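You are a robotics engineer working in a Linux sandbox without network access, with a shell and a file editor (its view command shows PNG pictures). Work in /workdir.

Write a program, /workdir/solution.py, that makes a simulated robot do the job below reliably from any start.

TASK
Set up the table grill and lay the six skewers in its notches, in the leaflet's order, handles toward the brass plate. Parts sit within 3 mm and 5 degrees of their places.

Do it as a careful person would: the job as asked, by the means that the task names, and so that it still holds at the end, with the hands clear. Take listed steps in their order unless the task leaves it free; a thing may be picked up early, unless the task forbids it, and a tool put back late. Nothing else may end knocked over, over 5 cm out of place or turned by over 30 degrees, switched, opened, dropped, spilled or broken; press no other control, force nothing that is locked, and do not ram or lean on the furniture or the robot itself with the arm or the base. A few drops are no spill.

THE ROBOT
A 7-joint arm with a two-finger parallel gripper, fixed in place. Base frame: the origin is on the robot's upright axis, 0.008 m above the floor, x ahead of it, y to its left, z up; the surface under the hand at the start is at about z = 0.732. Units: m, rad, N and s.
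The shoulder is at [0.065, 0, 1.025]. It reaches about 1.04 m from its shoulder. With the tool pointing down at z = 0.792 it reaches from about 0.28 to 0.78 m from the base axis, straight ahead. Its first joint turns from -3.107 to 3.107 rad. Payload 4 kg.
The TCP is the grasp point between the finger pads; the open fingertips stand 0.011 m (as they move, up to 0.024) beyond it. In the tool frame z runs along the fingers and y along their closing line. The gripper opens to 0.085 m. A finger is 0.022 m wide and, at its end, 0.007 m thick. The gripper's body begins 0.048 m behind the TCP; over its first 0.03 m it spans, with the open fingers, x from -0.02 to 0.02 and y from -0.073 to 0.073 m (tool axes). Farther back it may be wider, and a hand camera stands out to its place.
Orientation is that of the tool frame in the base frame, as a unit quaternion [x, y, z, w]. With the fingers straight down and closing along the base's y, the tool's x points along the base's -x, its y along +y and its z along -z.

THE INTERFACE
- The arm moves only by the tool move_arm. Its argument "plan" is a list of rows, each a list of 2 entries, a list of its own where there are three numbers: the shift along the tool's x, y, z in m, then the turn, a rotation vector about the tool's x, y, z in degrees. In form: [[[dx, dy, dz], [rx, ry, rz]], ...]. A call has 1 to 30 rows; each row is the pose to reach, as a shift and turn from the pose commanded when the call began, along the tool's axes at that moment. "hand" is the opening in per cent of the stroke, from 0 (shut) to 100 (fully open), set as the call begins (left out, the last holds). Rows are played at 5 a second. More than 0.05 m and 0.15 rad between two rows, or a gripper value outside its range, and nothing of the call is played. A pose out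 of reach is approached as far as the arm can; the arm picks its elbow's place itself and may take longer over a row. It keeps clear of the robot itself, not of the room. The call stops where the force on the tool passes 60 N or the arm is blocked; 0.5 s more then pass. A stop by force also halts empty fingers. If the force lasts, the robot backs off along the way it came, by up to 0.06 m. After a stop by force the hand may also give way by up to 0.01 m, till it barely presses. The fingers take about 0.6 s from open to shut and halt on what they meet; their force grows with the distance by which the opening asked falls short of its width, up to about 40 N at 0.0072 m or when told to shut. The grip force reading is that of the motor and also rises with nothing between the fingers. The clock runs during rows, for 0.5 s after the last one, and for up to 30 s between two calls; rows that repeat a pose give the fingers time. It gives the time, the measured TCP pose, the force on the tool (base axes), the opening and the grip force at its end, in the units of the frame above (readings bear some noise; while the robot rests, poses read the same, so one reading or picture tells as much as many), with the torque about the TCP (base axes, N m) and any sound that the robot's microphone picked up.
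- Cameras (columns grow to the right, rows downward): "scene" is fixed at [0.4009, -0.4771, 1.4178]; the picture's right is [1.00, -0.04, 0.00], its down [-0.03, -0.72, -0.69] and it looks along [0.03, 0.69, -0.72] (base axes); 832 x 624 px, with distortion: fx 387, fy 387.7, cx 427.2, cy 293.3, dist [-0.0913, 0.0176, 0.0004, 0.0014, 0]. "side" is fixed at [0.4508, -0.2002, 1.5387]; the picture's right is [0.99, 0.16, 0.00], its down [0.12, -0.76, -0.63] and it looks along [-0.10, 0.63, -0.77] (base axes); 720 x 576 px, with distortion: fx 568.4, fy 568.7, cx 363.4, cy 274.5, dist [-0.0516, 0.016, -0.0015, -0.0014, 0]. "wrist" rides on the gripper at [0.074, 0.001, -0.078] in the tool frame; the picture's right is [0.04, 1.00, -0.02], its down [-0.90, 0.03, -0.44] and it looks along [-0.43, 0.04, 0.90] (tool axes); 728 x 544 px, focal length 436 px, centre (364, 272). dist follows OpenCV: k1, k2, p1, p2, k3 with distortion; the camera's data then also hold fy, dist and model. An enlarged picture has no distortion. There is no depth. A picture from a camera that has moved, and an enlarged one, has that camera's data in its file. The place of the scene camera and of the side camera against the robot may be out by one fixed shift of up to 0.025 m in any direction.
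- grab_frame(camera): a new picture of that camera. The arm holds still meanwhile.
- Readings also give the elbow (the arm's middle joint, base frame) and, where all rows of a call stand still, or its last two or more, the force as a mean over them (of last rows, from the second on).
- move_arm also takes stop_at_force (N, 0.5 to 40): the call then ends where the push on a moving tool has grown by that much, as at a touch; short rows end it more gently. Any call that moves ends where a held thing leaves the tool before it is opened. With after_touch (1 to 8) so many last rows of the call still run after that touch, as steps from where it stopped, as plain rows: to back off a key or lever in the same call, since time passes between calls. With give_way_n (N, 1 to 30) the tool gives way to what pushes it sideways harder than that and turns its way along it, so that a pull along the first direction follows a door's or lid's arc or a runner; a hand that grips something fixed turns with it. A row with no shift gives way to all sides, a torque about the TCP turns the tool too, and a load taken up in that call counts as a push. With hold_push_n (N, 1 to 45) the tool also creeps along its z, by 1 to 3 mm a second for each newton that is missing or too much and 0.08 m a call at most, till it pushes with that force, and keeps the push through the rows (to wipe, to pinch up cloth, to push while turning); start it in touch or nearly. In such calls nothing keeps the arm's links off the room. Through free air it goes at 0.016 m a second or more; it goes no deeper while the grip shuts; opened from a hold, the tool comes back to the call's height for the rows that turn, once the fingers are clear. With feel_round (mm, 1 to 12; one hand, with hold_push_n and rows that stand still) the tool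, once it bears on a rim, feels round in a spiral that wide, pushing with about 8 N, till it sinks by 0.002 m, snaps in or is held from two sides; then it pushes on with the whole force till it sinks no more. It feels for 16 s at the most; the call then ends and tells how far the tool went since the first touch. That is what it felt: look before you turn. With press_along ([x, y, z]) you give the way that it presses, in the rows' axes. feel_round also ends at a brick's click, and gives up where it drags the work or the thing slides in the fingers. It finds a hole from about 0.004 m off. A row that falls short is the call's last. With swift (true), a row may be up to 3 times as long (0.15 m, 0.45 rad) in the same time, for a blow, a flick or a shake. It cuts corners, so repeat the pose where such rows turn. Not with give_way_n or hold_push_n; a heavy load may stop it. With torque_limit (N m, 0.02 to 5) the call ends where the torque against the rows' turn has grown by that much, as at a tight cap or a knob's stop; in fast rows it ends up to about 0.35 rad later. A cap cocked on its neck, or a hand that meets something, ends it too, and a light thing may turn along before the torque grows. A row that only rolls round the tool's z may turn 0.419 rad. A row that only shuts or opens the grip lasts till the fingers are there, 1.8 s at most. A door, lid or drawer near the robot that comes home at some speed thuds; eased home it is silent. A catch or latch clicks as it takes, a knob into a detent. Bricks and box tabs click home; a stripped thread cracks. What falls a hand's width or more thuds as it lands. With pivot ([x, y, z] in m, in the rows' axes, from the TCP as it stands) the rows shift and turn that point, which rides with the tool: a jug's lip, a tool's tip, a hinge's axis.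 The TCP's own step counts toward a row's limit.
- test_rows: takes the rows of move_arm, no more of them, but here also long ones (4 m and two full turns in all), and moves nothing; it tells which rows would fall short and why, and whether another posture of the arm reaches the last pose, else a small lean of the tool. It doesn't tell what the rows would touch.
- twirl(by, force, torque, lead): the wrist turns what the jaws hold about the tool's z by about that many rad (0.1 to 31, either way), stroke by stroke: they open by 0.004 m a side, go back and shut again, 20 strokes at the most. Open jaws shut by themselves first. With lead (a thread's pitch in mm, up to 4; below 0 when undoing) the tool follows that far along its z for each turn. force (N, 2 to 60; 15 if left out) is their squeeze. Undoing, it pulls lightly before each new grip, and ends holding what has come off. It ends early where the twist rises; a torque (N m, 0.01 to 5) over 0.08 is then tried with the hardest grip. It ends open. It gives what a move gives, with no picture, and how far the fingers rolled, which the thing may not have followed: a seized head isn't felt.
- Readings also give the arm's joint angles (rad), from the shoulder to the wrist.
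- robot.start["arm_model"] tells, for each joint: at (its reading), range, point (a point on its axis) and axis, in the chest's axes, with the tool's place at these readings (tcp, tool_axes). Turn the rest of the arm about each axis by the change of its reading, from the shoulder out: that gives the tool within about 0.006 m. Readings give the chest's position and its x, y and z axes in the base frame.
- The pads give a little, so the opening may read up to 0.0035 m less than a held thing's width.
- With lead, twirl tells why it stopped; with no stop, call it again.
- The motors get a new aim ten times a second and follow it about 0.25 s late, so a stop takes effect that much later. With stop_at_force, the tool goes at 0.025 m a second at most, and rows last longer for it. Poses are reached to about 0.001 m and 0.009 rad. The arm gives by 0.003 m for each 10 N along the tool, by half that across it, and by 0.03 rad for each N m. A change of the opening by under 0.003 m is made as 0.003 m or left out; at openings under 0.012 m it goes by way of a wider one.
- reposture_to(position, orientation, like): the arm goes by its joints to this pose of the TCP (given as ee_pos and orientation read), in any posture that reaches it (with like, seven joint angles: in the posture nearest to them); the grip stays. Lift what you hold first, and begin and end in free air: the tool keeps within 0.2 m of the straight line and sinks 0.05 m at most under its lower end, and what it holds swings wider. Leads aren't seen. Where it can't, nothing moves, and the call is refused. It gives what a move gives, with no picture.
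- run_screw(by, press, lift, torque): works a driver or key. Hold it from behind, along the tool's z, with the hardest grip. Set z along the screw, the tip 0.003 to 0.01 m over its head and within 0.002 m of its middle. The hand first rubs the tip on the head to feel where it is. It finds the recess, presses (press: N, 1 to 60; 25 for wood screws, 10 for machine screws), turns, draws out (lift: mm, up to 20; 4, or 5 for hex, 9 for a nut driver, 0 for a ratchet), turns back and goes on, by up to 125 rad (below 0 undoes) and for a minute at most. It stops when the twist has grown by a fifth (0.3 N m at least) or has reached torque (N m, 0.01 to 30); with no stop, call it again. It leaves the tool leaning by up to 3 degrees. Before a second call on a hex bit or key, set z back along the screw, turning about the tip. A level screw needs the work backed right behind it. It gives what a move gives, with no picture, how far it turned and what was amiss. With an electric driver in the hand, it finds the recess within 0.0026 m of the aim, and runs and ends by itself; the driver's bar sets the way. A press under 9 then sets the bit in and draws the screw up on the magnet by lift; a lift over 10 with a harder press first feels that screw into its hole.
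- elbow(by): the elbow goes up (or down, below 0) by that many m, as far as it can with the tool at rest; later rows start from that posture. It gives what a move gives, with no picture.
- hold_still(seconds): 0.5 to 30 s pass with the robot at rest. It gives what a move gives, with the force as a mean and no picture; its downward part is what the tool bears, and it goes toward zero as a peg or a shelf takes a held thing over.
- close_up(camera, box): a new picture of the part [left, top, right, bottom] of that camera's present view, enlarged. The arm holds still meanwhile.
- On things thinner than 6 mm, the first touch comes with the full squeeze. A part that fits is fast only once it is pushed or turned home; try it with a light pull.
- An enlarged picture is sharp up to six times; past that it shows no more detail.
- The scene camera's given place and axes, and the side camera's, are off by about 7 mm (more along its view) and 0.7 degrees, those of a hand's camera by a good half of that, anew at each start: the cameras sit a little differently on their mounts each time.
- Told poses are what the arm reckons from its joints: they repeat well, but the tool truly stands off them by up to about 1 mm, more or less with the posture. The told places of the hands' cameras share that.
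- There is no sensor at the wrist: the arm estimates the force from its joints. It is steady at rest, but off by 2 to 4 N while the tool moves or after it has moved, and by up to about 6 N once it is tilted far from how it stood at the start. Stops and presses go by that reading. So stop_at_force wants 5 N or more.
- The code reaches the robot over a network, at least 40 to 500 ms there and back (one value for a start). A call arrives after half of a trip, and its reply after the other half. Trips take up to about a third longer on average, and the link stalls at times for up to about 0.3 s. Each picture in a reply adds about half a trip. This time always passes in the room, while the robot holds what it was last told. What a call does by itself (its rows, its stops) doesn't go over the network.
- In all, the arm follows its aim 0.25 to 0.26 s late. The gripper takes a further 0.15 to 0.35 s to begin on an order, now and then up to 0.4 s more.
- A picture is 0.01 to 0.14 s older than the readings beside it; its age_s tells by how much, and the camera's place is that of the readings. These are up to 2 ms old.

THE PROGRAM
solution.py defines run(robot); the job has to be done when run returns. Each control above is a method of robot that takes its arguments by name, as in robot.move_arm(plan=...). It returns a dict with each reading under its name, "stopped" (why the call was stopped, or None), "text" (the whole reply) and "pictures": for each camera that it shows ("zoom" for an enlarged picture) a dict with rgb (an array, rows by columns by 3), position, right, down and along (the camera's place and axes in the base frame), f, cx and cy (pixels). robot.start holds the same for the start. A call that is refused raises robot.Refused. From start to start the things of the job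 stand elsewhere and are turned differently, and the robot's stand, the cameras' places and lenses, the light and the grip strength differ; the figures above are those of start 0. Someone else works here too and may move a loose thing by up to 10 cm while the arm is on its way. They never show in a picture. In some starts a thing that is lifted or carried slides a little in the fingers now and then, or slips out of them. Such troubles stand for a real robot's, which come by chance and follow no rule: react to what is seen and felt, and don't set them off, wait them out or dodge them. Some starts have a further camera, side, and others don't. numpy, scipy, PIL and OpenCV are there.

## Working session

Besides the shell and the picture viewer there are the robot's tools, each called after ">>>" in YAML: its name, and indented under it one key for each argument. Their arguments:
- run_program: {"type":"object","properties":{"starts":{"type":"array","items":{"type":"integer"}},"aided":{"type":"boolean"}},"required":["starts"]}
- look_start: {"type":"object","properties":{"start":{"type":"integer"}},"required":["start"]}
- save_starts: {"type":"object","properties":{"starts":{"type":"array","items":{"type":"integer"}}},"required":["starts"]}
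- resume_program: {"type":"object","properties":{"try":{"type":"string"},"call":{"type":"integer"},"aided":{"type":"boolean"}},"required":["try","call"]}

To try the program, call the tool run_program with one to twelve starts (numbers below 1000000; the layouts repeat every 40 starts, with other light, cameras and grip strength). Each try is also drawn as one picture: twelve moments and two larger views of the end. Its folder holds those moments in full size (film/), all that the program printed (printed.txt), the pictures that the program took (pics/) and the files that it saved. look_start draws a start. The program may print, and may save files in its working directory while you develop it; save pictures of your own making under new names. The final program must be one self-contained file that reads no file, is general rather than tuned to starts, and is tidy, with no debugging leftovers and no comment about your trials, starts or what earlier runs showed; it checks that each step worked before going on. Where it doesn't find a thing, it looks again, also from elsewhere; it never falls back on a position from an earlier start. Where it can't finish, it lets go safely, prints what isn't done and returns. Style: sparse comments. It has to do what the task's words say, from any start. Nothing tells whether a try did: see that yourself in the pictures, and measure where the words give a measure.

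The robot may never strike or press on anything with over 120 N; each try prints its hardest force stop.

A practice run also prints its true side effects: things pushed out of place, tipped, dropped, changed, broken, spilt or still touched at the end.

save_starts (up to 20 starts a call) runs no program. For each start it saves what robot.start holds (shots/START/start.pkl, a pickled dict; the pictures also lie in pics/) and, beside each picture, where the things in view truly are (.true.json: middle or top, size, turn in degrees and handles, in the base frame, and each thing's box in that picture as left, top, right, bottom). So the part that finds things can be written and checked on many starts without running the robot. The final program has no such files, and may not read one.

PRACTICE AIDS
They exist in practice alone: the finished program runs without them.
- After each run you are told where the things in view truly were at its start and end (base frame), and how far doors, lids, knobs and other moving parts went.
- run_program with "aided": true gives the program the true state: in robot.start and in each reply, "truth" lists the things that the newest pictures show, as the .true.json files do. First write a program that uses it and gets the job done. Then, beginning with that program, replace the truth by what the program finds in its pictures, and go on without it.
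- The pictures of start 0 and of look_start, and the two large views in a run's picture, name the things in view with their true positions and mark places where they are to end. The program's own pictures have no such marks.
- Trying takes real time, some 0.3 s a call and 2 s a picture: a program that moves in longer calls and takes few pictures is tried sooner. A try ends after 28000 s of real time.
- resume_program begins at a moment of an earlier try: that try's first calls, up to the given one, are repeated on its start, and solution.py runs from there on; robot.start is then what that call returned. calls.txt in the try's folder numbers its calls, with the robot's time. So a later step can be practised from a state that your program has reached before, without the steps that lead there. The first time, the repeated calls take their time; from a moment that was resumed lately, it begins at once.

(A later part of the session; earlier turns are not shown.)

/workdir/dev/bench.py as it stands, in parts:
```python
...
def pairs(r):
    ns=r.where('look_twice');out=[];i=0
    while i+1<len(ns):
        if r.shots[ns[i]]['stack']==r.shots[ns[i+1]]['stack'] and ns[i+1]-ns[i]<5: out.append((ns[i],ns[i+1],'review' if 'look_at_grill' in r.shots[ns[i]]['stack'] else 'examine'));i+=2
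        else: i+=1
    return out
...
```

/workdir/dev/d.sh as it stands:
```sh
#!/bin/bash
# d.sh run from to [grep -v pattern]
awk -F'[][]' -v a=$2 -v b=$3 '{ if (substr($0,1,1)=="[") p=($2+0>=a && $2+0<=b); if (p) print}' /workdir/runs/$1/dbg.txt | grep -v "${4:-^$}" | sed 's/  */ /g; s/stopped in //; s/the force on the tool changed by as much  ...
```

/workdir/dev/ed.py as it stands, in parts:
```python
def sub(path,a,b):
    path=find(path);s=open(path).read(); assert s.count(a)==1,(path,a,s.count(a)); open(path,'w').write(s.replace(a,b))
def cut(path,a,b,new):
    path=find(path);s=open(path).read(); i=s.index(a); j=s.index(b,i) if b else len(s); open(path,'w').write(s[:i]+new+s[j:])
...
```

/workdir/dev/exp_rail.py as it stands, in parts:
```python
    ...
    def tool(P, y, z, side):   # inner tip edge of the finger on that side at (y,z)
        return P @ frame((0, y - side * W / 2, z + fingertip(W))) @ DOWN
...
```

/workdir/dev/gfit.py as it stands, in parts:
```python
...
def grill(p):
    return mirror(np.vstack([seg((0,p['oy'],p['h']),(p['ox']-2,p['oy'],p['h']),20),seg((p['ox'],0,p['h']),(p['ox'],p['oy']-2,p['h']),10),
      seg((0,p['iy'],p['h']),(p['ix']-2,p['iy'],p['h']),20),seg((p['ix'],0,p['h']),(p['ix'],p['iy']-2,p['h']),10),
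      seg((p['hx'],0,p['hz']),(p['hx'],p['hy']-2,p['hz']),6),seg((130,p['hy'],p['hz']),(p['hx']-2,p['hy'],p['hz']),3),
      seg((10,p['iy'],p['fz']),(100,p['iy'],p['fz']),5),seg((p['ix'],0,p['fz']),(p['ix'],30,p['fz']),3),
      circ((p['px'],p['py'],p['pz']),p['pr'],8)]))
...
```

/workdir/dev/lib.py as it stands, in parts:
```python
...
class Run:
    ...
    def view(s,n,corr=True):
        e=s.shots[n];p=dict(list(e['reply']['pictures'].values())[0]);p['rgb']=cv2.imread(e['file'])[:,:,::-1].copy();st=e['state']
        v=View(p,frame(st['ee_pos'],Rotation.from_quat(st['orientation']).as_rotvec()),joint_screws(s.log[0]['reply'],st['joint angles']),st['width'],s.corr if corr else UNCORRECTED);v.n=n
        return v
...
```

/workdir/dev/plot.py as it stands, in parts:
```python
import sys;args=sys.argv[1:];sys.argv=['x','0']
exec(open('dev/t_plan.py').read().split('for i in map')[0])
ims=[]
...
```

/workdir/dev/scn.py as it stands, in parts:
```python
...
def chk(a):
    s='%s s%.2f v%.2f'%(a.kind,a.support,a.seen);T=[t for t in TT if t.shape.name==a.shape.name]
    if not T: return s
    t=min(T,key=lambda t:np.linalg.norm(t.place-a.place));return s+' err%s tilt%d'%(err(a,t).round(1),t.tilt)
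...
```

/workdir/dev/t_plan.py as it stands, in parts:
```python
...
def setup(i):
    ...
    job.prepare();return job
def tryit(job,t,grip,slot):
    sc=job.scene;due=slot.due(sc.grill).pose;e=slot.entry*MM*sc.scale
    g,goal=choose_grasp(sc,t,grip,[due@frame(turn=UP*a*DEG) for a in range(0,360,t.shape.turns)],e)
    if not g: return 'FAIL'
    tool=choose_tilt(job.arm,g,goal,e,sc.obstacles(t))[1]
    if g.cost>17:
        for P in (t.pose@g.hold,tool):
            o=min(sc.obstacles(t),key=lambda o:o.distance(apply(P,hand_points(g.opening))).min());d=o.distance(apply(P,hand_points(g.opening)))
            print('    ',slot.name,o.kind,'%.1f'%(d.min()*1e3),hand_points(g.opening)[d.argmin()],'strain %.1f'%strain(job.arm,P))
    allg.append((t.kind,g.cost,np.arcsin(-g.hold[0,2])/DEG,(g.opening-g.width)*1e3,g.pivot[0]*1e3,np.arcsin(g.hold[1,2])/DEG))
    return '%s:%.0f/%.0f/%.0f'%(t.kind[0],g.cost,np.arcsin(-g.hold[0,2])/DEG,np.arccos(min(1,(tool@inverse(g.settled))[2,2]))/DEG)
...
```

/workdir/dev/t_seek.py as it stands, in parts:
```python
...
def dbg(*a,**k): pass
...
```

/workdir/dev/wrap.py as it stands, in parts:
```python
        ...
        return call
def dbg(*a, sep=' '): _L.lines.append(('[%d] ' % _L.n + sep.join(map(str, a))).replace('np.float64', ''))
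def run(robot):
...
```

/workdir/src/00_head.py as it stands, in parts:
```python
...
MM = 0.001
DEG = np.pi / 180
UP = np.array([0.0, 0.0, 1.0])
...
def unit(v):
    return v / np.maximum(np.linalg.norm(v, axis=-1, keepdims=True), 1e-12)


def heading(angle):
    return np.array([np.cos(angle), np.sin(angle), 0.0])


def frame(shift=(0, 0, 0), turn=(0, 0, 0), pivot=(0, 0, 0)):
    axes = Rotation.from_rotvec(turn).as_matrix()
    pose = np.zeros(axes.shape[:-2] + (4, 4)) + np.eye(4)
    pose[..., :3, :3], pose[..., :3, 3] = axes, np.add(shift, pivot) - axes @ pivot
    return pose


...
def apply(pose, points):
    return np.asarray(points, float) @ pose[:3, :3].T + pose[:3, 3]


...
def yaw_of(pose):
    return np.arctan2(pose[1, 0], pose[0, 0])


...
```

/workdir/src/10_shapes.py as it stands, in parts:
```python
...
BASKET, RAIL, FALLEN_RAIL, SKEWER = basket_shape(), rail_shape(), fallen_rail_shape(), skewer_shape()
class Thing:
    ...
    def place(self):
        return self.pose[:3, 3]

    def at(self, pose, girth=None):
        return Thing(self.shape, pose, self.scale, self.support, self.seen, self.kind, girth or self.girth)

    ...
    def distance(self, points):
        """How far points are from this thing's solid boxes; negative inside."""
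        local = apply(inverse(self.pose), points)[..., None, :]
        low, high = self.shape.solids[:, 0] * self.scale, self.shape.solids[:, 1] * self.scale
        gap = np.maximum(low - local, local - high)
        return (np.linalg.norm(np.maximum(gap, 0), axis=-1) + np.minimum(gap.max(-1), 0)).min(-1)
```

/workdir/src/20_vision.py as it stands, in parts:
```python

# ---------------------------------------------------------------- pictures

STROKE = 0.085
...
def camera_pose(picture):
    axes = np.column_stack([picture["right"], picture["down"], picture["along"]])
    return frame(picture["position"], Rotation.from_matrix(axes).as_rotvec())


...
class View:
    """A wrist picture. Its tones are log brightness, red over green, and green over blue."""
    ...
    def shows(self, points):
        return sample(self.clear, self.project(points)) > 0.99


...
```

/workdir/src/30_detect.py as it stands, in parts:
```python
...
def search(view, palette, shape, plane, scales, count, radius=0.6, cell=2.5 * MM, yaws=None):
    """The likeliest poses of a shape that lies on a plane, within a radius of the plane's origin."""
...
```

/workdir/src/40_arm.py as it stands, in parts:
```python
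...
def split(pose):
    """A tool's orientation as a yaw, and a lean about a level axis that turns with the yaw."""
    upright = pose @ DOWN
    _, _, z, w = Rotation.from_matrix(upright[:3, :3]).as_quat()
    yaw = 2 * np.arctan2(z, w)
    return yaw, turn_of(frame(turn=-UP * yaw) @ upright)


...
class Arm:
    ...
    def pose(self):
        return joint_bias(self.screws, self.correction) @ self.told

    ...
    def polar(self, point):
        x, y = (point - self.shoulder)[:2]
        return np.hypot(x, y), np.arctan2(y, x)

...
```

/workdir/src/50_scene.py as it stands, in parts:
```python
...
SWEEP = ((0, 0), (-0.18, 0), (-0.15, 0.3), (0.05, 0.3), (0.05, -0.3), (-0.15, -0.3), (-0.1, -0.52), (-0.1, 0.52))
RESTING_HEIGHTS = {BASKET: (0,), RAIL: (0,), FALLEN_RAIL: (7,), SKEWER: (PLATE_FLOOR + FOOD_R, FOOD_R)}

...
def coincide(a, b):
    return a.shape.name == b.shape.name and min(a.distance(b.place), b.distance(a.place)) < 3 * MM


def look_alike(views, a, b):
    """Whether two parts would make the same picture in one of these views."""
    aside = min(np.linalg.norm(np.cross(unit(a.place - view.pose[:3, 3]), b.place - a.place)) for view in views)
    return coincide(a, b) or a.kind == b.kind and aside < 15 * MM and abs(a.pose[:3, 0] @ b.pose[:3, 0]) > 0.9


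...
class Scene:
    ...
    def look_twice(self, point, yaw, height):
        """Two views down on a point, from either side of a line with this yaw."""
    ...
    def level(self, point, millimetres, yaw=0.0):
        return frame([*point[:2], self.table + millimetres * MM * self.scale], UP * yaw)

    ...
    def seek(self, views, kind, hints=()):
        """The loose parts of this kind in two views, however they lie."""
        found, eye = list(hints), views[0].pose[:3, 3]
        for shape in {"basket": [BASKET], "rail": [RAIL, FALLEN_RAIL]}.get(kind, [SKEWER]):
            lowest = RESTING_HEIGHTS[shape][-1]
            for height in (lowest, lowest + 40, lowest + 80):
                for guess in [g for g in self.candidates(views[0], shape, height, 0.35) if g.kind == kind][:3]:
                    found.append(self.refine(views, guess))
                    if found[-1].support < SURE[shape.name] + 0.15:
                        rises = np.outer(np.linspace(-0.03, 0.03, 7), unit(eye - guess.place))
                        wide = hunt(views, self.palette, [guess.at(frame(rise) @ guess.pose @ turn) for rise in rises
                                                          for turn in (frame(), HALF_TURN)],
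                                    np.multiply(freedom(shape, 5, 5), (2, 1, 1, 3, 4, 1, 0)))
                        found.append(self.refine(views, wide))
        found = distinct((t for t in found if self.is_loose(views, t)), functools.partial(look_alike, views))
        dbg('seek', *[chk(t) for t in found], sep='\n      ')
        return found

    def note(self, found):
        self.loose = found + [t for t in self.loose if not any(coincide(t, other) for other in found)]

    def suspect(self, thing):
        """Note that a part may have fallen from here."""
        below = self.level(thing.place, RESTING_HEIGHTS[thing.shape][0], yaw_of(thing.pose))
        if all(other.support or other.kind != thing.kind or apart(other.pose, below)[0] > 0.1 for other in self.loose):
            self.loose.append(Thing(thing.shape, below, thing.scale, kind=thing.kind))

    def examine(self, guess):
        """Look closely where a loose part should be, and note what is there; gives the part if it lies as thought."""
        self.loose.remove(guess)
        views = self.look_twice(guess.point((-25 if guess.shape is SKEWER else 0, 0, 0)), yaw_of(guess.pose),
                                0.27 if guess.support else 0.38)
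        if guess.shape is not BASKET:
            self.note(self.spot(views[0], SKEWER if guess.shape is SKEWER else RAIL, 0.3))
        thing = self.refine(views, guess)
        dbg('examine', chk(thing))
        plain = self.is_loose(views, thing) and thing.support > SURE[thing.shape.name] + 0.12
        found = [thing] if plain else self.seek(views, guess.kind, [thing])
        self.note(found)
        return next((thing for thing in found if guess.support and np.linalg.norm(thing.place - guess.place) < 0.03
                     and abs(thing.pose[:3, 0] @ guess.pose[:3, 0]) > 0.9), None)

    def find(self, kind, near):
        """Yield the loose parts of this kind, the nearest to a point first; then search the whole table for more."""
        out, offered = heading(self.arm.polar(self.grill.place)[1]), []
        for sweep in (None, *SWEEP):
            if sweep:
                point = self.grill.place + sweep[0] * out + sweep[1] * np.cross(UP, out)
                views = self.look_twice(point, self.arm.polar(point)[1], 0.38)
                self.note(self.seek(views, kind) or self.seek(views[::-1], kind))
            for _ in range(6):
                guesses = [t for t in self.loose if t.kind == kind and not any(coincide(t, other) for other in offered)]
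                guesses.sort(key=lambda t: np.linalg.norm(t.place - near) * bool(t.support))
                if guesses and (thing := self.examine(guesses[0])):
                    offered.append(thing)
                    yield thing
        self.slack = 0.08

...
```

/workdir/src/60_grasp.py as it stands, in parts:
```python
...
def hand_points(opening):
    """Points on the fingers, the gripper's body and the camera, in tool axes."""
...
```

```bash
cd /workdir && cat > /tmp/e.py <<'E'
exec(open('dev/ed.py').read())
sub('scene','''    """Whether two parts would make the same picture in one of these views."""
    aside = min(np.linalg.norm(np.cross(unit(a.place - view.pose[:3, 3]), b.place - a.place)) for view in views)
    return coincide(a, b) or a.kind == b.kind and aside < 15 * MM and abs(a.pose[:3, 0] @ b.pose[:3, 0]) > 0.9
''','''    """Whether two parts would make much the same picture in one of these views."""
    sights = [a.place + np.outer(np.linspace(-0.5, 0.5, 80), a.place - view.pose[:3, 3]) for view in views]
    in_line = b.distance(np.vstack(sights)).min() < 3 * MM and abs(a.pose[:3, 0] @ b.pose[:3, 0]) > 0.85
    return coincide(a, b) or (a.kind == b.kind and in_line)
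''')
cut('scene','SWEEP = ','RESTING_HEIGHTS = ','''SWEEP = ((0.42, 0), (0.3, 0), (0.3, 38), (0.52, 52), (0.52, 26), (0.52, -26), (0.52, -52), (0.3, -38))
''')
sub('scene','''        dbg('seek', *[chk(t) for t in found], sep='\\n      ')
        return found
''','''        dbg('seek', *[chk(t) for t in found], sep='\\n      ')
        glimpsed = [thing for thing in found if not all(view.shows(thing.place[None])[0] for view in views)]
        for thing in glimpsed:
            if not any(look_alike(views, thing, other) for other in self.loose):
                self.suspect(thing)
        return [thing for thing in found if thing not in glimpsed]
''')
sub('scene','''"""The loose parts of this kind in two views, however they lie."""''','''"""The loose parts of this kind that both views show, however they lie."""''')
sub('scene','''"""Note that a part may have fallen from here."""''','''"""Note that a part may lie somewhere below this place."""''')
sub('scene','''        views = self.look_twice(guess.point((-25 if guess.shape is SKEWER else 0, 0, 0)), yaw_of(guess.pose),
                                0.27 if guess.support else 0.38)
''','''        middle = guess.point((-25 if guess.shape is SKEWER else 0, 0, 0))
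        short, height = (0, 0.27) if guess.support else (0.06, 0.38)
        views = self.look_twice(middle - short * heading(self.arm.polar(middle)[1]), yaw_of(guess.pose), height)
''')
sub('scene','''        self.note(found)
        return next(''','''        self.note(found)
        if guess.support and not found:
            self.suspect(guess)
        return next(''')
sub('scene','''        out, offered = heading(self.arm.polar(self.grill.place)[1]), []
''','''        offered = []
''')
sub('scene','''                point = self.grill.place + sweep[0] * out + sweep[1] * np.cross(UP, out)
                views = self.look_twice(point, self.arm.polar(point)[1], 0.38)
''','''                azimuth = self.arm.polar(self.grill.place)[1] + sweep[1] * DEG
                point = self.level(self.arm.shoulder + sweep[0] * heading(azimuth), 0)[:3, 3]
                views = self.look_twice(point, azimuth, 0.38)
''')
E
python /tmp/e.py; cat dev/ed.py; sed -n 1,12p src/50_scene.py; cat dev/lay.py; time python dev/t_seek.py 025_start117:340:525:mince:1  2>&1 | sed 's/np.float64//g'
```

```text
def sub(path,a,b):
    path=find(path);s=open(path).read(); assert s.count(a)==1,(path,a,s.count(a)); open(path,'w').write(s.replace(a,b))
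def cut(path,a,b,new):
    path=find(path);s=open(path).read(); i=s.index(a); j=s.index(b,i) if b else len(s); open(path,'w').write(s[:i]+new+s[j:])
def find(p):
    import glob
    return p if '/' in p else glob.glob('/workdir/src/*%s.py'%p)[0]


# ---------------------------------------------------------------- what stands where

USUAL_TABLE = 0.735
CLEAR = 0.135
SIZES = (0.89, 0.93, 0.97, 1.01, 1.05)
SURE = {"grill": 0.55, "basket": 0.75, "rail": 0.72, "skewer": 0.55}
SWEEP = ((0.42, 0), (0.3, 0), (0.3, 38), (0.52, 52), (0.52, 26), (0.52, -26), (0.52, -52), (0.3, -38))
RESTING_HEIGHTS = {BASKET: (0,), RAIL: (0,), FALLEN_RAIL: (7,), SKEWER: (PLATE_FLOOR + FOOD_R, FOOD_R)}


exec(open('dev/lib.py').read())
def layout(i):
    T={}
    for f in glob.glob('shots/%d/**/*.true.json'%i,recursive=True):
        d=json.load(open(f))
        for t in (d if isinstance(d,list) else d.get('things',d)): T[(t['name'],tuple(t.get('centre',t.get('top',()))))]=t
    return list(T.values())
if __name__=='__main__':
  S=np.array([0.06,0,1.025]);import collections;names=collections.defaultdict(list)
  for i in range(40):
    T=layout(i);g=[t for t in T if t['name']=='table grill'][0];k=g['size'][0]/0.3;z=g['foot_top_z'][0];c=np.array(g['centre'])
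    for t in T:
        if 'centre' in t and 'foot_top_z' in t: names[t['name']].append((t['foot_top_z'][1]-z,np.hypot(*(np.array(t['centre'])-S)[:2])))
    az=np.arctan2(*(c-S)[1::-1]);L=[t for t in T if 'leaflet' in t['name']]
    need=[]
    for t in truth_things(T,k):
        if t.shape is SKEWER:
            best=0
            for P in (t.pose,t.pose@HALF_TURN):
                for l in range(0,60,3):
                    w=apply(P,[-0.102*k+0.33*np.sin(l*DEG),0,0.33*np.cos(l*DEG)+0.02])
                    if np.linalg.norm(w-S)<0.729: break
                best=max(best,l)
            need.append(best)
    print(i,'r%.2f askew%4.0f'%(np.hypot(*(c-S)[:2]),wrap(g['yaw']*DEG+np.pi/2-az)/DEG),'lean',sorted(need),[('%.0f'%(wrap(l['yaw']*DEG+np.pi/2-az)/DEG),((np.array(l['centre'])-c)@frame(turn=UP*az)[:3,:3]).round(2).tolist()) for l in L])
  for n,v in names.items(): v=np.array(v);print(n,len(v),'h%.2f rmin%.2f'%(v[:,0].max(),v[:,1].min()),end='; ')
  print(pickle.load(open('shots/0/start.pkl','rb'))['arm_model']['range'])
025_start117 344 mince FALSE [] MISS [((0.93), 0)]
27 true/false/miss/time [  2.           0.           1.         171.55606627]
real	1m32.532s
user	2m51.182s
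sys	0m5.346s
```

```bash
cd /workdir && python dev/lay.py | tail -2 | cut -c1-1500; cat > dev/t_sweep.py <<'E'
src=open('dev/t_plan.py').read();exec(src[:src.index('def tryit')])
class V:
    def __init__(s,arm,tool,pic):
        p=dict(pic);C=tool@arm.mount;p['position'],p['right'],p['down'],p['along']=C[:3,3],C[:3,0],C[:3,1],C[:3,2]
        s.v=View(p,tool,np.zeros((5,6)),STROKE,np.r_[1e-9,np.zeros(11)])
tot=[]
for i in range(0,40):
    job=setup(i);sc=job.scene;arm=job.arm;pic=arm.robot.start['pictures']['wrist'];rooms=[]
    def look(tool):
        rooms.append(sc.leaflet.distance(apply(tool,hand_points(STROKE))).min());return V(arm,tool,pic).v
    sc.look=look;pairs=[]
    for r,a in SWEEP:
        az=arm.polar(sc.grill.place)[1]+a*DEG;pairs.append(sc.look_twice(sc.level(arm.shoulder+r*heading(az),0)[:3,3],az,0.38))
    bad=[]
    for t in sc.loose:
        for d in [np.zeros(3)]+[0.1*heading(a*DEG) for a in range(0,360,45)]:
            u=t.at(frame(d)@t.pose);P=apply(u.pose,u.shape.points*u.scale)
            best=max(v.shows(P).mean() for p in pairs for v in p);tot.append(best)
            if best<0.8: r,a=arm.polar(u.place);bad.append('%s r%.2f a%.0f v%.2f'%(t.kind[0],r,(a-arm.polar(sc.grill.place)[1])/DEG,best))
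    if bad or min(rooms)<0.05: print(i,'room %.2f'%min(rooms),bad)
print(np.percentile(tot,[0,1,5,50]))
E
python dev/t_sweep.py
```

```text
39 r0.61 askew  15 lean [0, 3, 3, 6, 15, 27] []
table grill 40 h0.09 rmin0.46; charcoal basket 80 h0.05 rmin0.31; notched rail 80 h0.03 rmin0.28; mince skewer 80 h0.03 rmin0.50; chicken skewer 80 h0.03 rmin0.48; pepper skewer 80 h0.03 rmin0.47; oblong plate 32 h0.01 rmin0.56; grill leaflet 4 h0.27 rmin0.77; triangle pastry 4 h0.02 rmin0.58; round biscuit 4 h0.03 rmin0.65; long blue dish 3 h0.01 rmin0.65; [[-3.05433, 3.05433], [-2.19911, 2.19911], [-3.05433, 3.05433], [0.03491, 2.53073], [-3.05433, 3.05433], [-2.04204, 2.04204], [-3.05433, 3.05433]]
0 room 0.32 ['m r0.81 a14 v0.38', 'm r0.83 a19 v0.22', 'm r0.79 a24 v0.58', 'c r0.70 a-23 v0.56', 'c r0.67 a-17 v0.73', 'p r0.72 a28 v0.73', 'p r0.73 a21 v0.47', 'p r0.79 a23 v0.20', 'p r0.82 a29 v0.33', 'p r0.79 a34 v0.29', 'm r0.74 a-35 v0.51', 'm r0.75 a-29 v0.60', 'm r0.71 a-24 v0.52', 'm r0.69 a-39 v0.76', 'c r0.68 a25 v0.71', 'c r0.70 a17 v0.69', 'c r0.76 a20 v0.24', 'c r0.78 a26 v0.38', 'p r0.73 a-31 v0.73', 'p r0.74 a-25 v0.42', 'p r0.71 a-20 v0.56']
1 room 0.33 ['m r0.75 a19 v0.54', 'm r0.80 a24 v0.49', 'c r0.76 a17 v0.58', 'c r0.75 a22 v0.58', 'p r0.82 a-32 v0.20', 'p r0.81 a-27 v0.47', 'p r0.74 a-24 v0.73', 'p r0.72 a-39 v0.76', 'p r0.79 a-37 v0.38', 'm r0.74 a21 v0.62', 'c r0.82 a-23 v0.62', 'c r0.82 a-18 v0.42', 'c r0.76 a-14 v0.76', 'p r0.76 a-28 v0.67', 'p r0.75 a-22 v0.60', 'p r0.69 a-18 v0.73', 'p r0.72 a-33 v0.73']
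2 room 0.32 ['m r0.74 a-23 v0.64', 'c r0.75 a21 v0.24', 'c r0.80 a25 v0.33', 'c r0.81 a31 v0.04', 'c r0.76 a35 v0.24', 'c r0.67 a21 v0.69', 'p r0.69 a15 v0.69', 'p r0.74 a20 v0.31', 'p r0.73 a26 v0.51', 'm r0.67 a-27 v0.73', 'c r0.73 a-25 v0.67', 'c r0.73 a-19 v0.71', 'p r0.71 a24 v0.78', 'p r0.76 a17 v0.53', 'p r0.81 a21 v0.31', 'p r0.81 a26 v0.58']
3 room 0.38 ['m r0.68 a-23 v0.62', 'm r0.68 a-17 v0.67', 'c r0.75 a-24 v0.58', 'p r0.74 a21 v0.29', 'p r0.79 a25 v0.33', 'p r0.80 a31 v0.09', 'p r0.76 a35 v0.29', 'p r0.66 a21 v0.73', 'm r0.72 a17 v0.73', 'm r0.78 a10 v0.47', 'm r0.82 a15 v0.11', 'm r0.81 a20 v0.27', 'm r0.76 a24 v0.69', 'c r0.70 a24 v0.51', 'c r0.74 a16 v0.29', 'c r0.79 a21 v0.00', 'c r0.79 a26 v0.31', 'c r0.74 a31 v0.51', 'c r0.67 a16 v0.71', 'p r0.70 a-27 v0.71', 'p r0.69 a-21 v0.58']
4 room 0.26 ['c r0.69 a22 v0.64', 'c r0.70 a28 v0.64', 'c r0.73 a25 v0.76', 'p r0.67 a-21 v0.73']
5 room 0.29 ['p r0.69 a18 v0.69', 'p r0.69 a25 v0.73', 'm r0.67 a22 v0.78', 'm r0.73 a32 v0.73', 'c r0.77 a22 v0.60']
6 room 0.28 ['m r0.77 a18 v0.47', 'm r0.78 a24 v0.38', 'c r0.76 a-29 v0.76', 'c r0.71 a-25 v0.76', 'c r0.76 a-35 v0.58', 'p r0.75 a25 v0.24', 'p r0.77 a30 v0.44', 'p r0.74 a35 v0.53', 'p r0.69 a21 v0.56', 'm r0.76 a-25 v0.56', 'm r0.71 a-20 v0.73', 'm r0.76 a-31 v0.76', 'c r0.77 a-22 v0.40', 'c r0.73 a-17 v0.67', 'c r0.77 a-27 v0.73', 'p r0.71 a25 v0.76', 'p r0.80 a21 v0.29', 'p r0.81 a26 v0.49', 'p r0.77 a31 v0.78', 'p r0.74 a17 v0.67']
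7 room 0.32 ['m r0.72 a26 v0.62', 'm r0.75 a19 v0.33', 'm r0.81 a23 v0.11', 'm r0.81 a28 v0.40', 'm r0.77 a33 v0.58', 'm r0.68 a18 v0.78', 'c r0.79 a19 v0.40', 'c r0.79 a25 v0.64', 'p r0.74 a23 v0.42', 'p r0.79 a27 v0.49', 'p r0.80 a33 v0.22', 'p r0.76 a37 v0.40', 'm r0.77 a-22 v0.60', 'm r0.78 a-17 v0.51', 'c r0.77 a-25 v0.76', 'p r0.74 a-28 v0.73', 'p r0.74 a-22 v0.38', 'p r0.69 a-17 v0.69']
10 room 0.35 ['m r0.73 a22 v0.73', 'm r0.75 a14 v0.69', 'm r0.81 a17 v0.24', 'm r0.83 a23 v0.47', 'c r0.79 a15 v0.47', 'c r0.80 a21 v0.42', 'c r0.74 a-19 v0.56', 'c r0.71 a-13 v0.73', 'p r0.76 a19 v0.60', 'p r0.83 a22 v0.40', 'p r0.85 a27 v0.64', 'p r0.83 a31 v0.78']
11 room 0.37 ['m r0.75 a-28 v0.73', 'm r0.76 a-23 v0.38', 'm r0.72 a-18 v0.64', 'c r0.71 a19 v0.64', 'c r0.75 a12 v0.53', 'c r0.80 a16 v0.14', 'c r0.81 a21 v0.24', 'c r0.76 a26 v0.69', 'p r0.77 a8 v0.78', 'p r0.82 a12 v0.42', 'p r0.82 a17 v0.36', 'p r0.78 a22 v0.71', 'm r0.79 a-23 v0.62', 'm r0.81 a-18 v0.49', 'm r0.77 a-13 v0.78', 'c r0.83 a-29 v0.67', 'c r0.84 a-24 v0.47', 'c r0.80 a-19 v0.51', 'p r0.73 a22 v0.58', 'p r0.76 a15 v0.40', 'p r0.82 a18 v0.04', 'p r0.83 a24 v0.33', 'p r0.79 a28 v0.58']
13 room 0.27 ['c r0.71 a23 v0.60']
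14 room 0.39 ['m r0.81 a-21 v0.42', 'm r0.78 a-16 v0.67', 'c r0.76 a-18 v0.78', 'p r0.75 a27 v0.67', 'p r0.76 a20 v0.29', 'p r0.83 a22 v0.11', 'p r0.85 a27 v0.00', 'p r0.82 a32 v0.04', 'p r0.75 a35 v0.47', 'p r0.69 a21 v0.69', 'm r0.74 a23 v0.42', 'm r0.76 a16 v0.31', 'm r0.82 a19 v0.00', 'm r0.84 a24 v0.07', 'm r0.80 a29 v0.13', 'm r0.73 a31 v0.76', 'm r0.68 a17 v0.76', 'c r0.72 a-26 v0.64', 'c r0.81 a-30 v0.62', 'c r0.82 a-25 v0.27', 'c r0.78 a-20 v0.13', 'p r0.70 a22 v0.67', 'p r0.72 a14 v0.58', 'p r0.78 a17 v0.13', 'p r0.80 a23 v0.22', 'p r0.76 a28 v0.64']
15 room 0.25 ['p r0.71 a-26 v0.78', 'p r0.72 a-20 v0.62', 'm r0.81 a-24 v0.73', 'm r0.77 a-20 v0.62', 'c r0.71 a25 v0.71', 'p r0.76 a-22 v0.73']
16 room 0.29 ['c r0.74 a-32 v0.73', 'c r0.74 a-26 v0.40', 'c r0.68 a-22 v0.69', 'p r0.69 a23 v0.60', 'm r0.82 a-32 v0.38', 'm r0.82 a-27 v0.49', 'm r0.76 a-23 v0.49', 'm r0.78 a-36 v0.60', 'c r0.72 a-28 v0.58', 'c r0.72 a-22 v0.47', 'p r0.75 a32 v0.78']
17 room 0.37 ['r r0.65 a1 v0.73', 'm r0.73 a17 v0.69', 'm r0.80 a11 v0.38', 'm r0.83 a16 v0.18', 'm r0.81 a21 v0.27', 'm r0.74 a24 v0.69', 'm r0.73 a9 v0.78', 'c r0.74 a24 v0.67', 'c r0.80 a18 v0.31', 'c r0.84 a23 v0.04', 'c r0.83 a28 v0.36', 'c r0.77 a31 v0.58', 'c r0.73 a17 v0.69', 'p r0.71 a20 v0.42', 'p r0.78 a14 v0.11', 'p r0.81 a19 v0.00', 'p r0.80 a24 v0.12', 'p r0.74 a28 v0.56', 'p r0.71 a12 v0.51', 'm r0.73 a-29 v0.58', 'm r0.83 a-30 v0.07', 'm r0.81 a-25 v0.04', 'm r0.75 a-22 v0.27', 'm r0.67 a-23 v0.73', 'm r0.73 a-37 v0.67', 'm r0.80 a-35 v0.07', 'c r0.73 a-25 v0.71', 'c r0.83 a-26 v0.44', 'c r0.81 a-21 v0.18', 'c r0.75 a-18 v0.64', 'c r0.79 a-31 v0.69', 'p r0.81 a-24 v0.33', 'p r0.80 a-19 v0.31', 'p r0.74 a-15 v0.78', 'p r0.78 a-29 v0.76']
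18 room 0.38 ['m r0.71 a24 v0.58', 'm r0.81 a22 v0.04', 'm r0.80 a27 v0.42', 'm r0.77 a17 v0.38', 'c r0.80 a-17 v0.36', 'c r0.75 a-13 v0.64', 'c r0.77 a-27 v0.73', 'c r0.81 a-23 v0.40', 'p r0.84 a18 v0.27', 'p r0.82 a23 v0.40', 'p r0.80 a13 v0.62', 'm r0.73 a-15 v0.40', 'm r0.68 a-11 v0.69', 'm r0.69 a-26 v0.73', 'm r0.74 a-21 v0.38', 'c r0.72 a27 v0.67', 'c r0.81 a25 v0.20', 'c r0.81 a30 v0.53', 'c r0.76 a34 v0.72', 'c r0.69 a19 v0.73', 'c r0.77 a20 v0.29', 'p r0.82 a-21 v0.27', 'p r0.76 a-17 v0.58', 'p r0.79 a-31 v0.49', 'p r0.83 a-26 v0.36']
19 room 0.30 ['m r0.67 a21 v0.73', 'm r0.69 a13 v0.67', 'm r0.75 a17 v0.33', 'm r0.77 a22 v0.22', 'm r0.73 a27 v0.76', 'p r0.71 a17 v0.58', 'p r0.77 a20 v0.22', 'p r0.79 a26 v0.47', 'p r0.76 a31 v0.56', 'p r0.67 a18 v0.73', 'p r0.70 a10 v0.69', 'p r0.75 a14 v0.36', 'p r0.77 a19 v0.24', 'p r0.72 a24 v0.64']
20 room 0.31 ['m r0.75 a-27 v0.78', 'm r0.74 a-22 v0.60', 'c r0.67 a25 v0.76', 'c r0.72 a18 v0.52', 'c r0.77 a22 v0.18', 'c r0.77 a28 v0.58', 'p r0.71 a26 v0.60', 'p r0.75 a19 v0.18', 'p r0.80 a23 v0.16', 'p r0.81 a29 v0.13', 'p r0.76 a33 v0.57', 'p r0.68 a18 v0.76', 'm r0.74 a-32 v0.69', 'm r0.73 a-26 v0.42', 'm r0.67 a-22 v0.73', 'c r0.69 a-26 v0.60', 'c r0.69 a-20 v0.64', 'p r0.76 a11 v0.67', 'p r0.80 a16 v0.31', 'p r0.79 a21 v0.36']
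22 room 0.19 ['p r0.78 a-32 v0.49', 'p r0.76 a-38 v0.73']
23 room 0.35 ['m r0.68 a-24 v0.78', 'm r0.77 a-26 v0.62', 'm r0.77 a-21 v0.36', 'm r0.71 a-17 v0.67', 'c r0.70 a19 v0.73', 'c r0.74 a24 v0.64', 'p r0.79 a14 v0.64', 'p r0.77 a20 v0.64', 'm r0.80 a-29 v0.52', 'm r0.79 a-24 v0.33', 'm r0.73 a-20 v0.52', 'm r0.76 a-34 v0.62', 'c r0.77 a-23 v0.36', 'c r0.77 a-17 v0.36', 'c r0.72 a-13 v0.67', 'p r0.78 a18 v0.64']
24 room 0.30 ['p r0.72 a-37 v0.73']
25 room 0.31 ['p r0.69 a19 v0.64', 'p r0.71 a25 v0.73', 'm r0.68 a25 v0.73', 'c r0.67 a23 v0.73']
27 room 0.31 ['m r0.72 a20 v0.73', 'c r0.79 a-29 v0.76', 'p r0.77 a22 v0.78', 'c r0.73 a-21 v0.56', 'p r0.76 a-17 v0.73']
28 room 0.32 ['c r0.77 a21 v0.71', 'p r0.73 a25 v0.73', 'p r0.78 a21 v0.69']
29 room 0.39 ['c r0.71 a-22 v0.78', 'p r0.74 a20 v0.64', 'p r0.79 a24 v0.56', 'm r0.78 a-23 v0.73', 'c r0.80 a19 v0.53', 'p r0.84 a-30 v0.51', 'p r0.83 a-25 v0.78', 'p r0.77 a-21 v0.69', 'p r0.80 a-35 v0.69']
30 room 0.31 ['m r0.79 a20 v0.53', 'm r0.84 a24 v0.56', 'm r0.84 a29 v0.50', 'c r0.75 a20 v0.47', 'c r0.75 a26 v0.60', 'p r0.77 a16 v0.69', 'p r0.82 a21 v0.42', 'p r0.82 a26 v0.73', 'c r0.69 a-17 v0.73']
31 room 0.36 ['m r0.77 a22 v0.58', 'm r0.77 a32 v0.76', 'c r0.75 a18 v0.58', 'c r0.77 a23 v0.62', 'p r0.73 a-24 v0.71', 'c r0.85 a28 v0.47', 'c r0.82 a33 v0.39', 'p r0.77 a-20 v0.76']
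32 room 0.34 ['m r0.76 a20 v0.18', 'm r0.81 a14 v0.00', 'm r0.86 a18 v0.00', 'm r0.85 a24 v0.00', 'm r0.79 a27 v0.19', 'm r0.72 a27 v0.69', 'm r0.67 a16 v0.76', 'm r0.74 a13 v0.38', 'c r0.78 a23 v0.33', 'c r0.82 a17 v0.00', 'c r0.87 a21 v0.00', 'c r0.87 a26 v0.00', 'c r0.81 a30 v0.00', 'c r0.74 a31 v0.76', 'c r0.68 a26 v0.71', 'c r0.69 a20 v0.67', 'c r0.75 a16 v0.27', 'p r0.72 a18 v0.42', 'p r0.78 a12 v0.09', 'p r0.82 a17 v0.00', 'p r0.81 a22 v0.12', 'p r0.76 a26 v0.51', 'p r0.68 a26 v0.71', 'p r0.71 a11 v0.62', 'm r0.70 a-30 v0.76', 'm r0.80 a-31 v0.33', 'm r0.78 a-26 v0.13', 'm r0.73 a-22 v0.40', 'm r0.65 a-22 v0.76', 'm r0.69 a-38 v0.78', 'm r0.76 a-36 v0.42', 'c r0.69 a-26 v0.56', 'c r0.79 a-28 v0.31', 'c r0.78 a-23 v0.11', 'c r0.73 a-19 v0.44', 'c r0.75 a-33 v0.60', 'p r0.81 a-23 v0.33', 'p r0.80 a-17 v0.40', 'p r0.75 a-13 v0.73', 'p r0.76 a-27 v0.69']
33 room 0.29 ['m r0.73 a14 v0.69', 'm r0.74 a20 v0.53', 'm r0.70 a25 v0.73', 'c r0.80 a16 v0.51', 'c r0.82 a21 v0.49', 'p r0.71 a-28 v0.78', 'm r0.70 a-25 v0.69', 'c r0.81 a22 v0.51', 'c r0.83 a27 v0.76', 'p r0.69 a-20 v0.73']
34 room 0.31 ['m r0.66 a28 v0.78', 'm r0.73 a22 v0.38', 'm r0.76 a28 v0.40', 'm r0.74 a33 v0.76', 'm r0.68 a20 v0.69', 'm r0.71 a26 v0.47', 'p r0.72 a-23 v0.76']
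35 room 0.36 ['m r0.78 a-26 v0.73', 'm r0.81 a-21 v0.40', 'm r0.78 a-16 v0.67', 'c r0.78 a23 v0.58', 'c r0.78 a15 v0.44', 'c r0.85 a18 v0.04', 'c r0.88 a23 v0.16', 'c r0.85 a28 v0.16', 'c r0.78 a30 v0.60', 'p r0.72 a21 v0.47', 'p r0.73 a14 v0.42', 'p r0.80 a17 v0.02', 'p r0.82 a22 v0.04', 'p r0.80 a27 v0.24', 'p r0.73 a29 v0.71', 'm r0.81 a-24 v0.42', 'm r0.79 a-19 v0.56', 'c r0.70 a-25 v0.64', 'c r0.73 a-19 v0.56', 'p r0.68 a19 v0.69', 'p r0.69 a11 v0.64', 'p r0.76 a14 v0.27', 'p r0.78 a20 v0.13', 'p r0.75 a25 v0.51']
38 room 0.31 ['m r0.75 a10 v0.71', 'm r0.79 a16 v0.42', 'm r0.77 a21 v0.56', 'c r0.80 a-32 v0.27', 'c r0.78 a-27 v0.31', 'c r0.72 a-24 v0.47', 'c r0.70 a-40 v0.71', 'c r0.77 a-37 v0.33', 'p r0.73 a-22 v0.76', 'p r0.82 a-24 v0.24', 'p r0.81 a-19 v0.31', 'p r0.76 a-15 v0.67', 'p r0.78 a-29 v0.78', 'm r0.78 a13 v0.51', 'm r0.82 a18 v0.27', 'm r0.80 a23 v0.60', 'c r0.75 a22 v0.71', 'c r0.80 a16 v0.31', 'c r0.84 a20 v0.27', 'c r0.83 a25 v0.47', 'p r0.77 a-30 v0.58', 'p r0.75 a-24 v0.29', 'p r0.69 a-20 v0.64', 'p r0.73 a-35 v0.62']
39 room 0.32 ['c r0.76 a-27 v0.62', 'c r0.85 a-30 v0.00', 'c r0.86 a-25 v0.20', 'c r0.81 a-21 v0.07', 'c r0.74 a-19 v0.60', 'c r0.80 a-34 v0.38', 'm r0.72 a-25 v0.67', 'm r0.81 a-28 v0.60', 'm r0.81 a-23 v0.20', 'm r0.77 a-18 v0.36', 'c r0.76 a-27 v0.62', 'c r0.77 a-21 v0.31', 'c r0.73 a-16 v0.76', 'p r0.69 a21 v0.73']
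[0.         0.13333333 0.46666667 1.        ]
```

```bash
cd /workdir && cat > /tmp/e.py <<'E'
exec(open('dev/ed.py').read())
cut('scene','SWEEP = ','RESTING_HEIGHTS = ','''SWEEP = ((0.5, 0), (0.66, 24), (0.5, 28), (0.5, 54), (0.3, 38), (0.3, 0),
         (0.3, -38), (0.5, -54), (0.5, -28), (0.66, -24))
''')
sub('dev/t_sweep.py',"    if bad or min(rooms)<0.05: print(i,'room %.2f'%min(rooms),bad)","    bad=[b for b in bad if float(b.split()[1][1:])<0.82]\n    if bad or min(rooms)<0.05: print(i,'room %.2f'%min(rooms),len(bad),bad[:2])")
E
python /tmp/e.py; python dev/t_sweep.py | tail -15
```

```text
2 room 0.20 2 ['c r0.80 a25 v0.73', 'c r0.81 a31 v0.73']
3 room 0.27 4 ['p r0.79 a25 v0.76', 'p r0.80 a31 v0.78']
7 room 0.20 1 ['m r0.81 a28 v0.76']
17 room 0.25 4 ['p r0.81 a19 v0.62', 'p r0.80 a24 v0.73']
18 room 0.27 2 ['c r0.81 a25 v0.73', 'c r0.81 a30 v0.73']
32 room 0.22 5 ['m r0.81 a14 v0.76', 'p r0.81 a22 v0.73']
38 room 0.20 1 ['c r0.80 a-32 v0.76']
[0.35555556 0.77777778 1.         1.        ]
```

```bash
cd /workdir && sed -i 's/(0.66, 24)/(0.68, 24)/; s/(0.66, -24)/(0.68, -24)/' src/50_scene.py; dev/d.sh 025_start88 398 440 'pinch\|width\|gap' ; dev/d.sh 025_start92 40 105 'pinch\|width\|gap\|still'; cat dev/dist.py
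```

```text
[402] examine pepper s0.72 v1.00 err[-0. 0.2 -0.9 -0.6]
[402] == skewer 6 (pepper) pepper s0.72 v1.00 err[-0. 0.2 -0.9 -0.6]
[402] grasp cost 3.6 yaw 180 [0. 0.] [-13. 0. 17.] 28
[406] still there pepper s0.68 v1.00 err[ 0.7 -0. -0.9 -0.6]
[409] still there pepper s0.69 v0.90 err[ 1.3 -0.3 -0.9 -0.7]
[419] SLID 0.67 0.78
[419] in hand [ 1.2 -0. -9.2] [-0. 6.8 -0.1] pepper s0.78 v0.70 err[ 0.8 -0.6 -12. 0.3] 1.6
[419] check grill grill s0.86 v0.51 err[-0.1 0.6 -0.8 -0.6]
[423] in hand [ 0.1 -0.1 -0.1] [-0. 0. 0.1] pepper s0.75 v0.70 err[ 1.8 -0.7 -8.7 -0.5] tilt7 1.7
[425] down [[-0.7, -0.6, -0.3], [-0.9, -0.6, -0.3]] slant 7
[435] grill grill s0.86 v1.00 err[-0.1 0.3 -0.8 -0.6]
[435] review skewer 1 (mince) [-0.6 -0. 0. ] [-0. -0. -0.3] mince s0.77 v1.00 err[ 1. 0.1 -1. 0.1] tilt10
[435] review skewer 2 (chicken) [0.7 0.7 0. ] [ 0. -0. 0.2] chicken s0.62 v1.00 err[ 0.8 -0.1 -1. -0.4] tilt10
[435] review skewer 3 (pepper) [-0. 0.2 -0. ] [ 0. -0. -0.3] pepper s0.68 v1.00 err[ 0.8 -0.7 -1. 0.1] tilt10
[435] review skewer 4 (mince) [-0.2 -0.4 -0. ] [ 0. -0. -0.1] mince s0.72 v1.00 err[ 0.1 0. -1. 0.3] tilt10
[435] review skewer 5 (chicken) [-0.5 0. -0. ] [ 0. -0. -0.3] chicken s0.60 v1.00 err[ 0.6 -0.1 -1. 0.1] tilt10
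[435] review skewer 6 (pepper) [-1.9 -0.4 -0. ] [-0. -0. -0.4] pepper s0.62 v1.00 err[ 0.3 -0.2 -1. 0. ] tilt27
[41] examine basket s0.92 v1.00 err[-0.6 -0.6 -1.5 0.5]
[41] == basket 1 basket s0.92 v1.00 err[-0.6 -0.6 -1.5 0.5]
[41] grasp cost 0.1 yaw 0 [0. 0.] [ 0. 0. 55.] 36
[53] in hand [-0.1 -0.2 0.6] [ 0. 0.1 -0.1] basket s0.89 v0.67 err[-0.1 0.1 -0.3 -0.1] 33.8
[53] check grill grill s0.85 v0.57 err[-0.8 0.5 -1.5 -0.1]
[57] in hand [ 0.2 -0. -0.4] [0. 0.1 0. ] basket s0.90 v0.67 err[-0.4 0.1 -0.9 -0.1] 33.4
[60] down [[-0.2, 0.9, 0.1], [-0.4, 0.9, 0.8]] slant 0
[69] grill grill s0.87 v1.00 err[-0.4 -0.2 -1.5 0. ]
[69] review basket 1 [1.9 0.8 0.2] [ 0.2 0.6 -0. ] basket s0.87 v1.00 err[-0.3 -0.3 -0.8 0. ]
[69] NOT IN PLACE basket 1
[75] examine basket s0.83 v1.00 err[-0.3 -0.4 -1. 0. ]
[75] seek
 basket s0.83 v1.00 err[-0.3 -0.4 -1. 0. ]
[75] == basket 1 basket s0.83 v1.00 err[-0.3 -0.4 -1. 0. ]
[75] grasp cost 0.0 yaw 0 [0. 0.] [ 0. 0. 55.] 36
[87] in hand [-0.3 0.4 0.1] [0.1 0.1 0.1] basket s0.89 v0.67 err[-0.8 0.5 -0.3 0.2] 33.8
[87] check grill grill s0.85 v0.57 err[-0.9 0.4 -1.5 -0.1]
[91] in hand [-0.1 -0.4 -0. ] [ 0. 0.1 -0. ] basket s0.89 v0.67 err[-0.4 0.6 -1. 0.2] 34.2
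[93] down [[-0.5, 0.7, 0.2], [-0.9, 0.7, -0.2]] slant 0
[102] grill grill s0.89 v1.00 err[-0.4 -0. -1.5 0. ]
[102] review basket 1 [ 1.2 0.9 -0.2] [ 0.2 1.5 -0.3] basket s0.90 v1.00 err[-0.1 0.4 -1.2 -0.2]
import re,sys,glob,numpy as np,collections
D=collections.defaultdict(list)
for a in sys.argv[1:]:
  for f in glob.glob('runs/%s*/dbg.txt'%a):
    for l in open(f):
        m=re.match(r'\[(\d+)\] (still there|in hand|check grill|examine|review|grill)\b.*?(\w+) s(\d\.\d\d) v(\d\.\d\d)',l)
        if m: D[m[2],m[3]].append((float(m[4]),f[14:-8]+':'+m[1]))
for k in sorted(D):
    v=sorted(D[k]);print(*k,len(v),'med %.2f'%v[len(v)//2][0],' '.join('%.2f(%s)'%x for x in v[:6]))
```

```bash
cd /workdir && cat > dev/lengthwise.py <<'E'
import re,sys,glob,numpy as np,collections
D=collections.defaultdict(list)
for a in sys.argv[1:]:
  for f in glob.glob('runs/%s*/dbg.txt'%a):
    g=None;seen=set();slid=False;yaw=0
    for l in open(f):
        m=re.match(r'\[\d+\] grill grill.*err\[(.*?)\]',l)
        if m: g=np.array(m[1].split(),float)
        m=re.match(r'\[\d+\] == (skewer \d)',l)
        if m: seen.discard(m[1]);slid=False
        if 'SLID' in l: slid=True
        m=re.search(r'grasp cost \S+ yaw (\S+)',l)
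        if m: yaw=abs(int(m[1]))>90
        m=re.match(r'\[\d+\] review (skewer \d) \((\w+)\) \[(.*?)\].* s(\S+) v.*err\[(.*?)\]',l)
        if m and m[1] not in seen:
            seen.add(m[1]);est=float(m[3].split()[0]);e=np.array(m[5].split(),float)
            if abs(e[:2]).max()<6:
                row=(est,e[0]-g[1],est-e[0]+g[1]);D[m[2]].append(row);D['slid %d yaw %d'%(slid,yaw)].append(row)
for k in sorted(D):
    A=np.array(D[k]);print('%-14s n%3d  est %+.2f±%.2f  review error %+.2f±%.2f  true %+.2f±%.2f  max %.1f'%(k,len(A),*np.c_[A.mean(0),A.std(0)].ravel(),abs(A[:,2]).max()))
E
python dev/lengthwise.py 024 025
```

```text
chicken        n 46  est -0.07±0.61  review error +0.02±0.65  true -0.09±1.00  max 3.4
mince          n 48  est -0.30±0.81  review error +0.17±0.57  true -0.46±0.92  max 3.9
pepper         n 46  est -0.38±0.74  review error +0.06±0.55  true -0.44±0.93  max 2.8
slid 0 yaw 0   n 85  est -0.06±0.55  review error +0.10±0.62  true -0.16±0.89  max 2.2
slid 0 yaw 1   n 27  est -0.61±0.52  review error +0.02±0.53  true -0.63±0.64  max 1.9
slid 1 yaw 0   n 17  est -0.26±1.27  review error +0.17±0.55  true -0.43±1.59  max 3.9
slid 1 yaw 1   n 11  est -0.85±0.68  review error -0.04±0.56  true -0.82±0.55  max 1.9
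```

```bash
cd /workdir && python - <<'E'
import pickle,glob
L=pickle.load(open('runs/025_start117/log.pkl','rb'))
for e in L:
    if 320<=e['n']<=338:
        r=e['reply'];T=[(t['centre'],t['tilt']) for t in r.get('truth') or [] if 'mince' in t['name']]
        print(e['n'],e['name'],e['kw'].get('hand'),len(e['kw'].get('plan',[])),r.get('width'),r.get('gripper_force'),r.get('ee_pos'),(r.get('stopped') or '')[:40],T)
n=0;m=0
for d in glob.glob('runs/02[45]*'):
    L=pickle.load(open(d+'/log.pkl','rb'))
    for i,e in enumerate(L):
        r=e['reply']
        if 'left the tool' in (r.get('stopped') or ''): print(d[5:],e['n'],e['stack'][-3:],r['width'],r['gripper_force'],'before',L[i-1]['reply'].get('width'),L[i-1]['reply'].get('gripper_force'))
E
```

```text
320 grab_frame None 0 None None None  [([0.654, 0.188, 0.747], 0), ([0.334, 0.419, 0.826], 9)]
321 move_arm 23.872453401563867 1 0.0217 2.4 [0.6628, 0.2088, 0.7677]  [([0.653, 0.188, 0.747], 1), ([0.334, 0.419, 0.826], 9)]
322 hold_still None 0 0.0217 1.9 [0.6628, 0.2088, 0.7677]  [([0.653, 0.188, 0.747], 1), ([0.334, 0.419, 0.826], 9)]
323 hold_still None 0 0.0217 2.5 [0.6628, 0.2088, 0.7676]  [([0.653, 0.188, 0.747], 1), ([0.334, 0.419, 0.826], 9)]
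324 hold_still None 0 0.0217 2.6 [0.6628, 0.2088, 0.7676]  [([0.653, 0.188, 0.747], 1), ([0.334, 0.419, 0.826], 9)]
325 hold_still None 0 0.0217 2.2 [0.6628, 0.2088, 0.7676]  [([0.653, 0.188, 0.747], 1), ([0.334, 0.419, 0.826], 9)]
326 move_arm None 4 0.0208 0.8 [0.6632, 0.2091, 0.7854] stopped in row 3: the held thing left th [([0.657, 0.187, 0.754], 13), ([0.334, 0.419, 0.826], 9)]
327 move_arm None 17 0.0205 0.0 [0.4513, 0.3842, 0.9262]  [([0.655, 0.195, 0.747], 0), ([0.334, 0.419, 0.826], 9)]
328 hold_still None 0 0.0205 0.1 [0.4516, 0.3839, 0.9262]  [([0.655, 0.195, 0.747], 0), ([0.334, 0.419, 0.826], 9)]
329 hold_still None 0 0.0205 0.0 [0.4516, 0.3839, 0.9263]  [([0.655, 0.195, 0.747], 0), ([0.334, 0.419, 0.826], 9)]
330 hold_still None 0 0.0205 0.0 [0.4516, 0.3839, 0.9262]  [([0.655, 0.195, 0.747], 0), ([0.334, 0.419, 0.826], 9)]
331 hold_still None 0 0.0205 0.1 [0.4516, 0.3839, 0.9262]  [([0.655, 0.195, 0.747], 0), ([0.334, 0.419, 0.826], 9)]
332 hold_still None 0 0.0205 0.0 [0.4516, 0.3839, 0.9262]  [([0.655, 0.195, 0.747], 0), ([0.334, 0.419, 0.826], 9)]
333 hold_still None 0 0.0205 0.0 [0.4516, 0.3839, 0.9262]  [([0.655, 0.195, 0.747], 0), ([0.334, 0.419, 0.826], 9)]
334 hold_still None 0 0.0205 0.1 [0.4516, 0.3839, 0.9262]  [([0.655, 0.195, 0.747], 0), ([0.334, 0.419, 0.826], 9)]
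335 hold_still None 0 0.0205 0.1 [0.4516, 0.3839, 0.9262]  [([0.655, 0.195, 0.747], 0), ([0.334, 0.419, 0.826], 9)]
336 move_arm 30.225394578034454 1 0.0251 0.0 [0.4516, 0.3839, 0.9262]  [([0.655, 0.195, 0.747], 0), ([0.334, 0.419, 0.826], 9)]
337 move_arm None 3 0.0251 0.0 [0.4546, 0.3907, 0.961]  [([0.655, 0.195, 0.747], 0), ([0.334, 0.419, 0.826], 9)]
338 move_arm None 8 0.0251 0.0 [0.4639, 0.3089, 0.9824]  [([0.655, 0.195, 0.747], 0), ([0.334, 0.419, 0.826], 9)]
025_start90 279 ['pinch', 'grip', 'play'] 0.0288 0.0 before None None
024_start46 282 ['pinch', 'grip', 'play'] 0.0203 3.1 before None None
025_start117 326 ['bring', 'move', 'play'] 0.0208 0.8 before 0.0217 2.2
024_start48 293 ['bring', 'move', 'play'] 0.0189 1.3 before 0.0195 2.3
025_start80 315 ['lower', 'move', 'play'] 0.0196 1.9 before 0.0203 4.0
025_start82 119 ['bring', 'go', 'play'] 0.0 30.2 before 0.0135 42.2
025_start85 83 ['bring', 'go', 'play'] 0.0 30.4 before 0.0132 41.0
024_start57 288 ['lower', 'move', 'play'] 0.0189 9.8 before 0.0205 2.6
```

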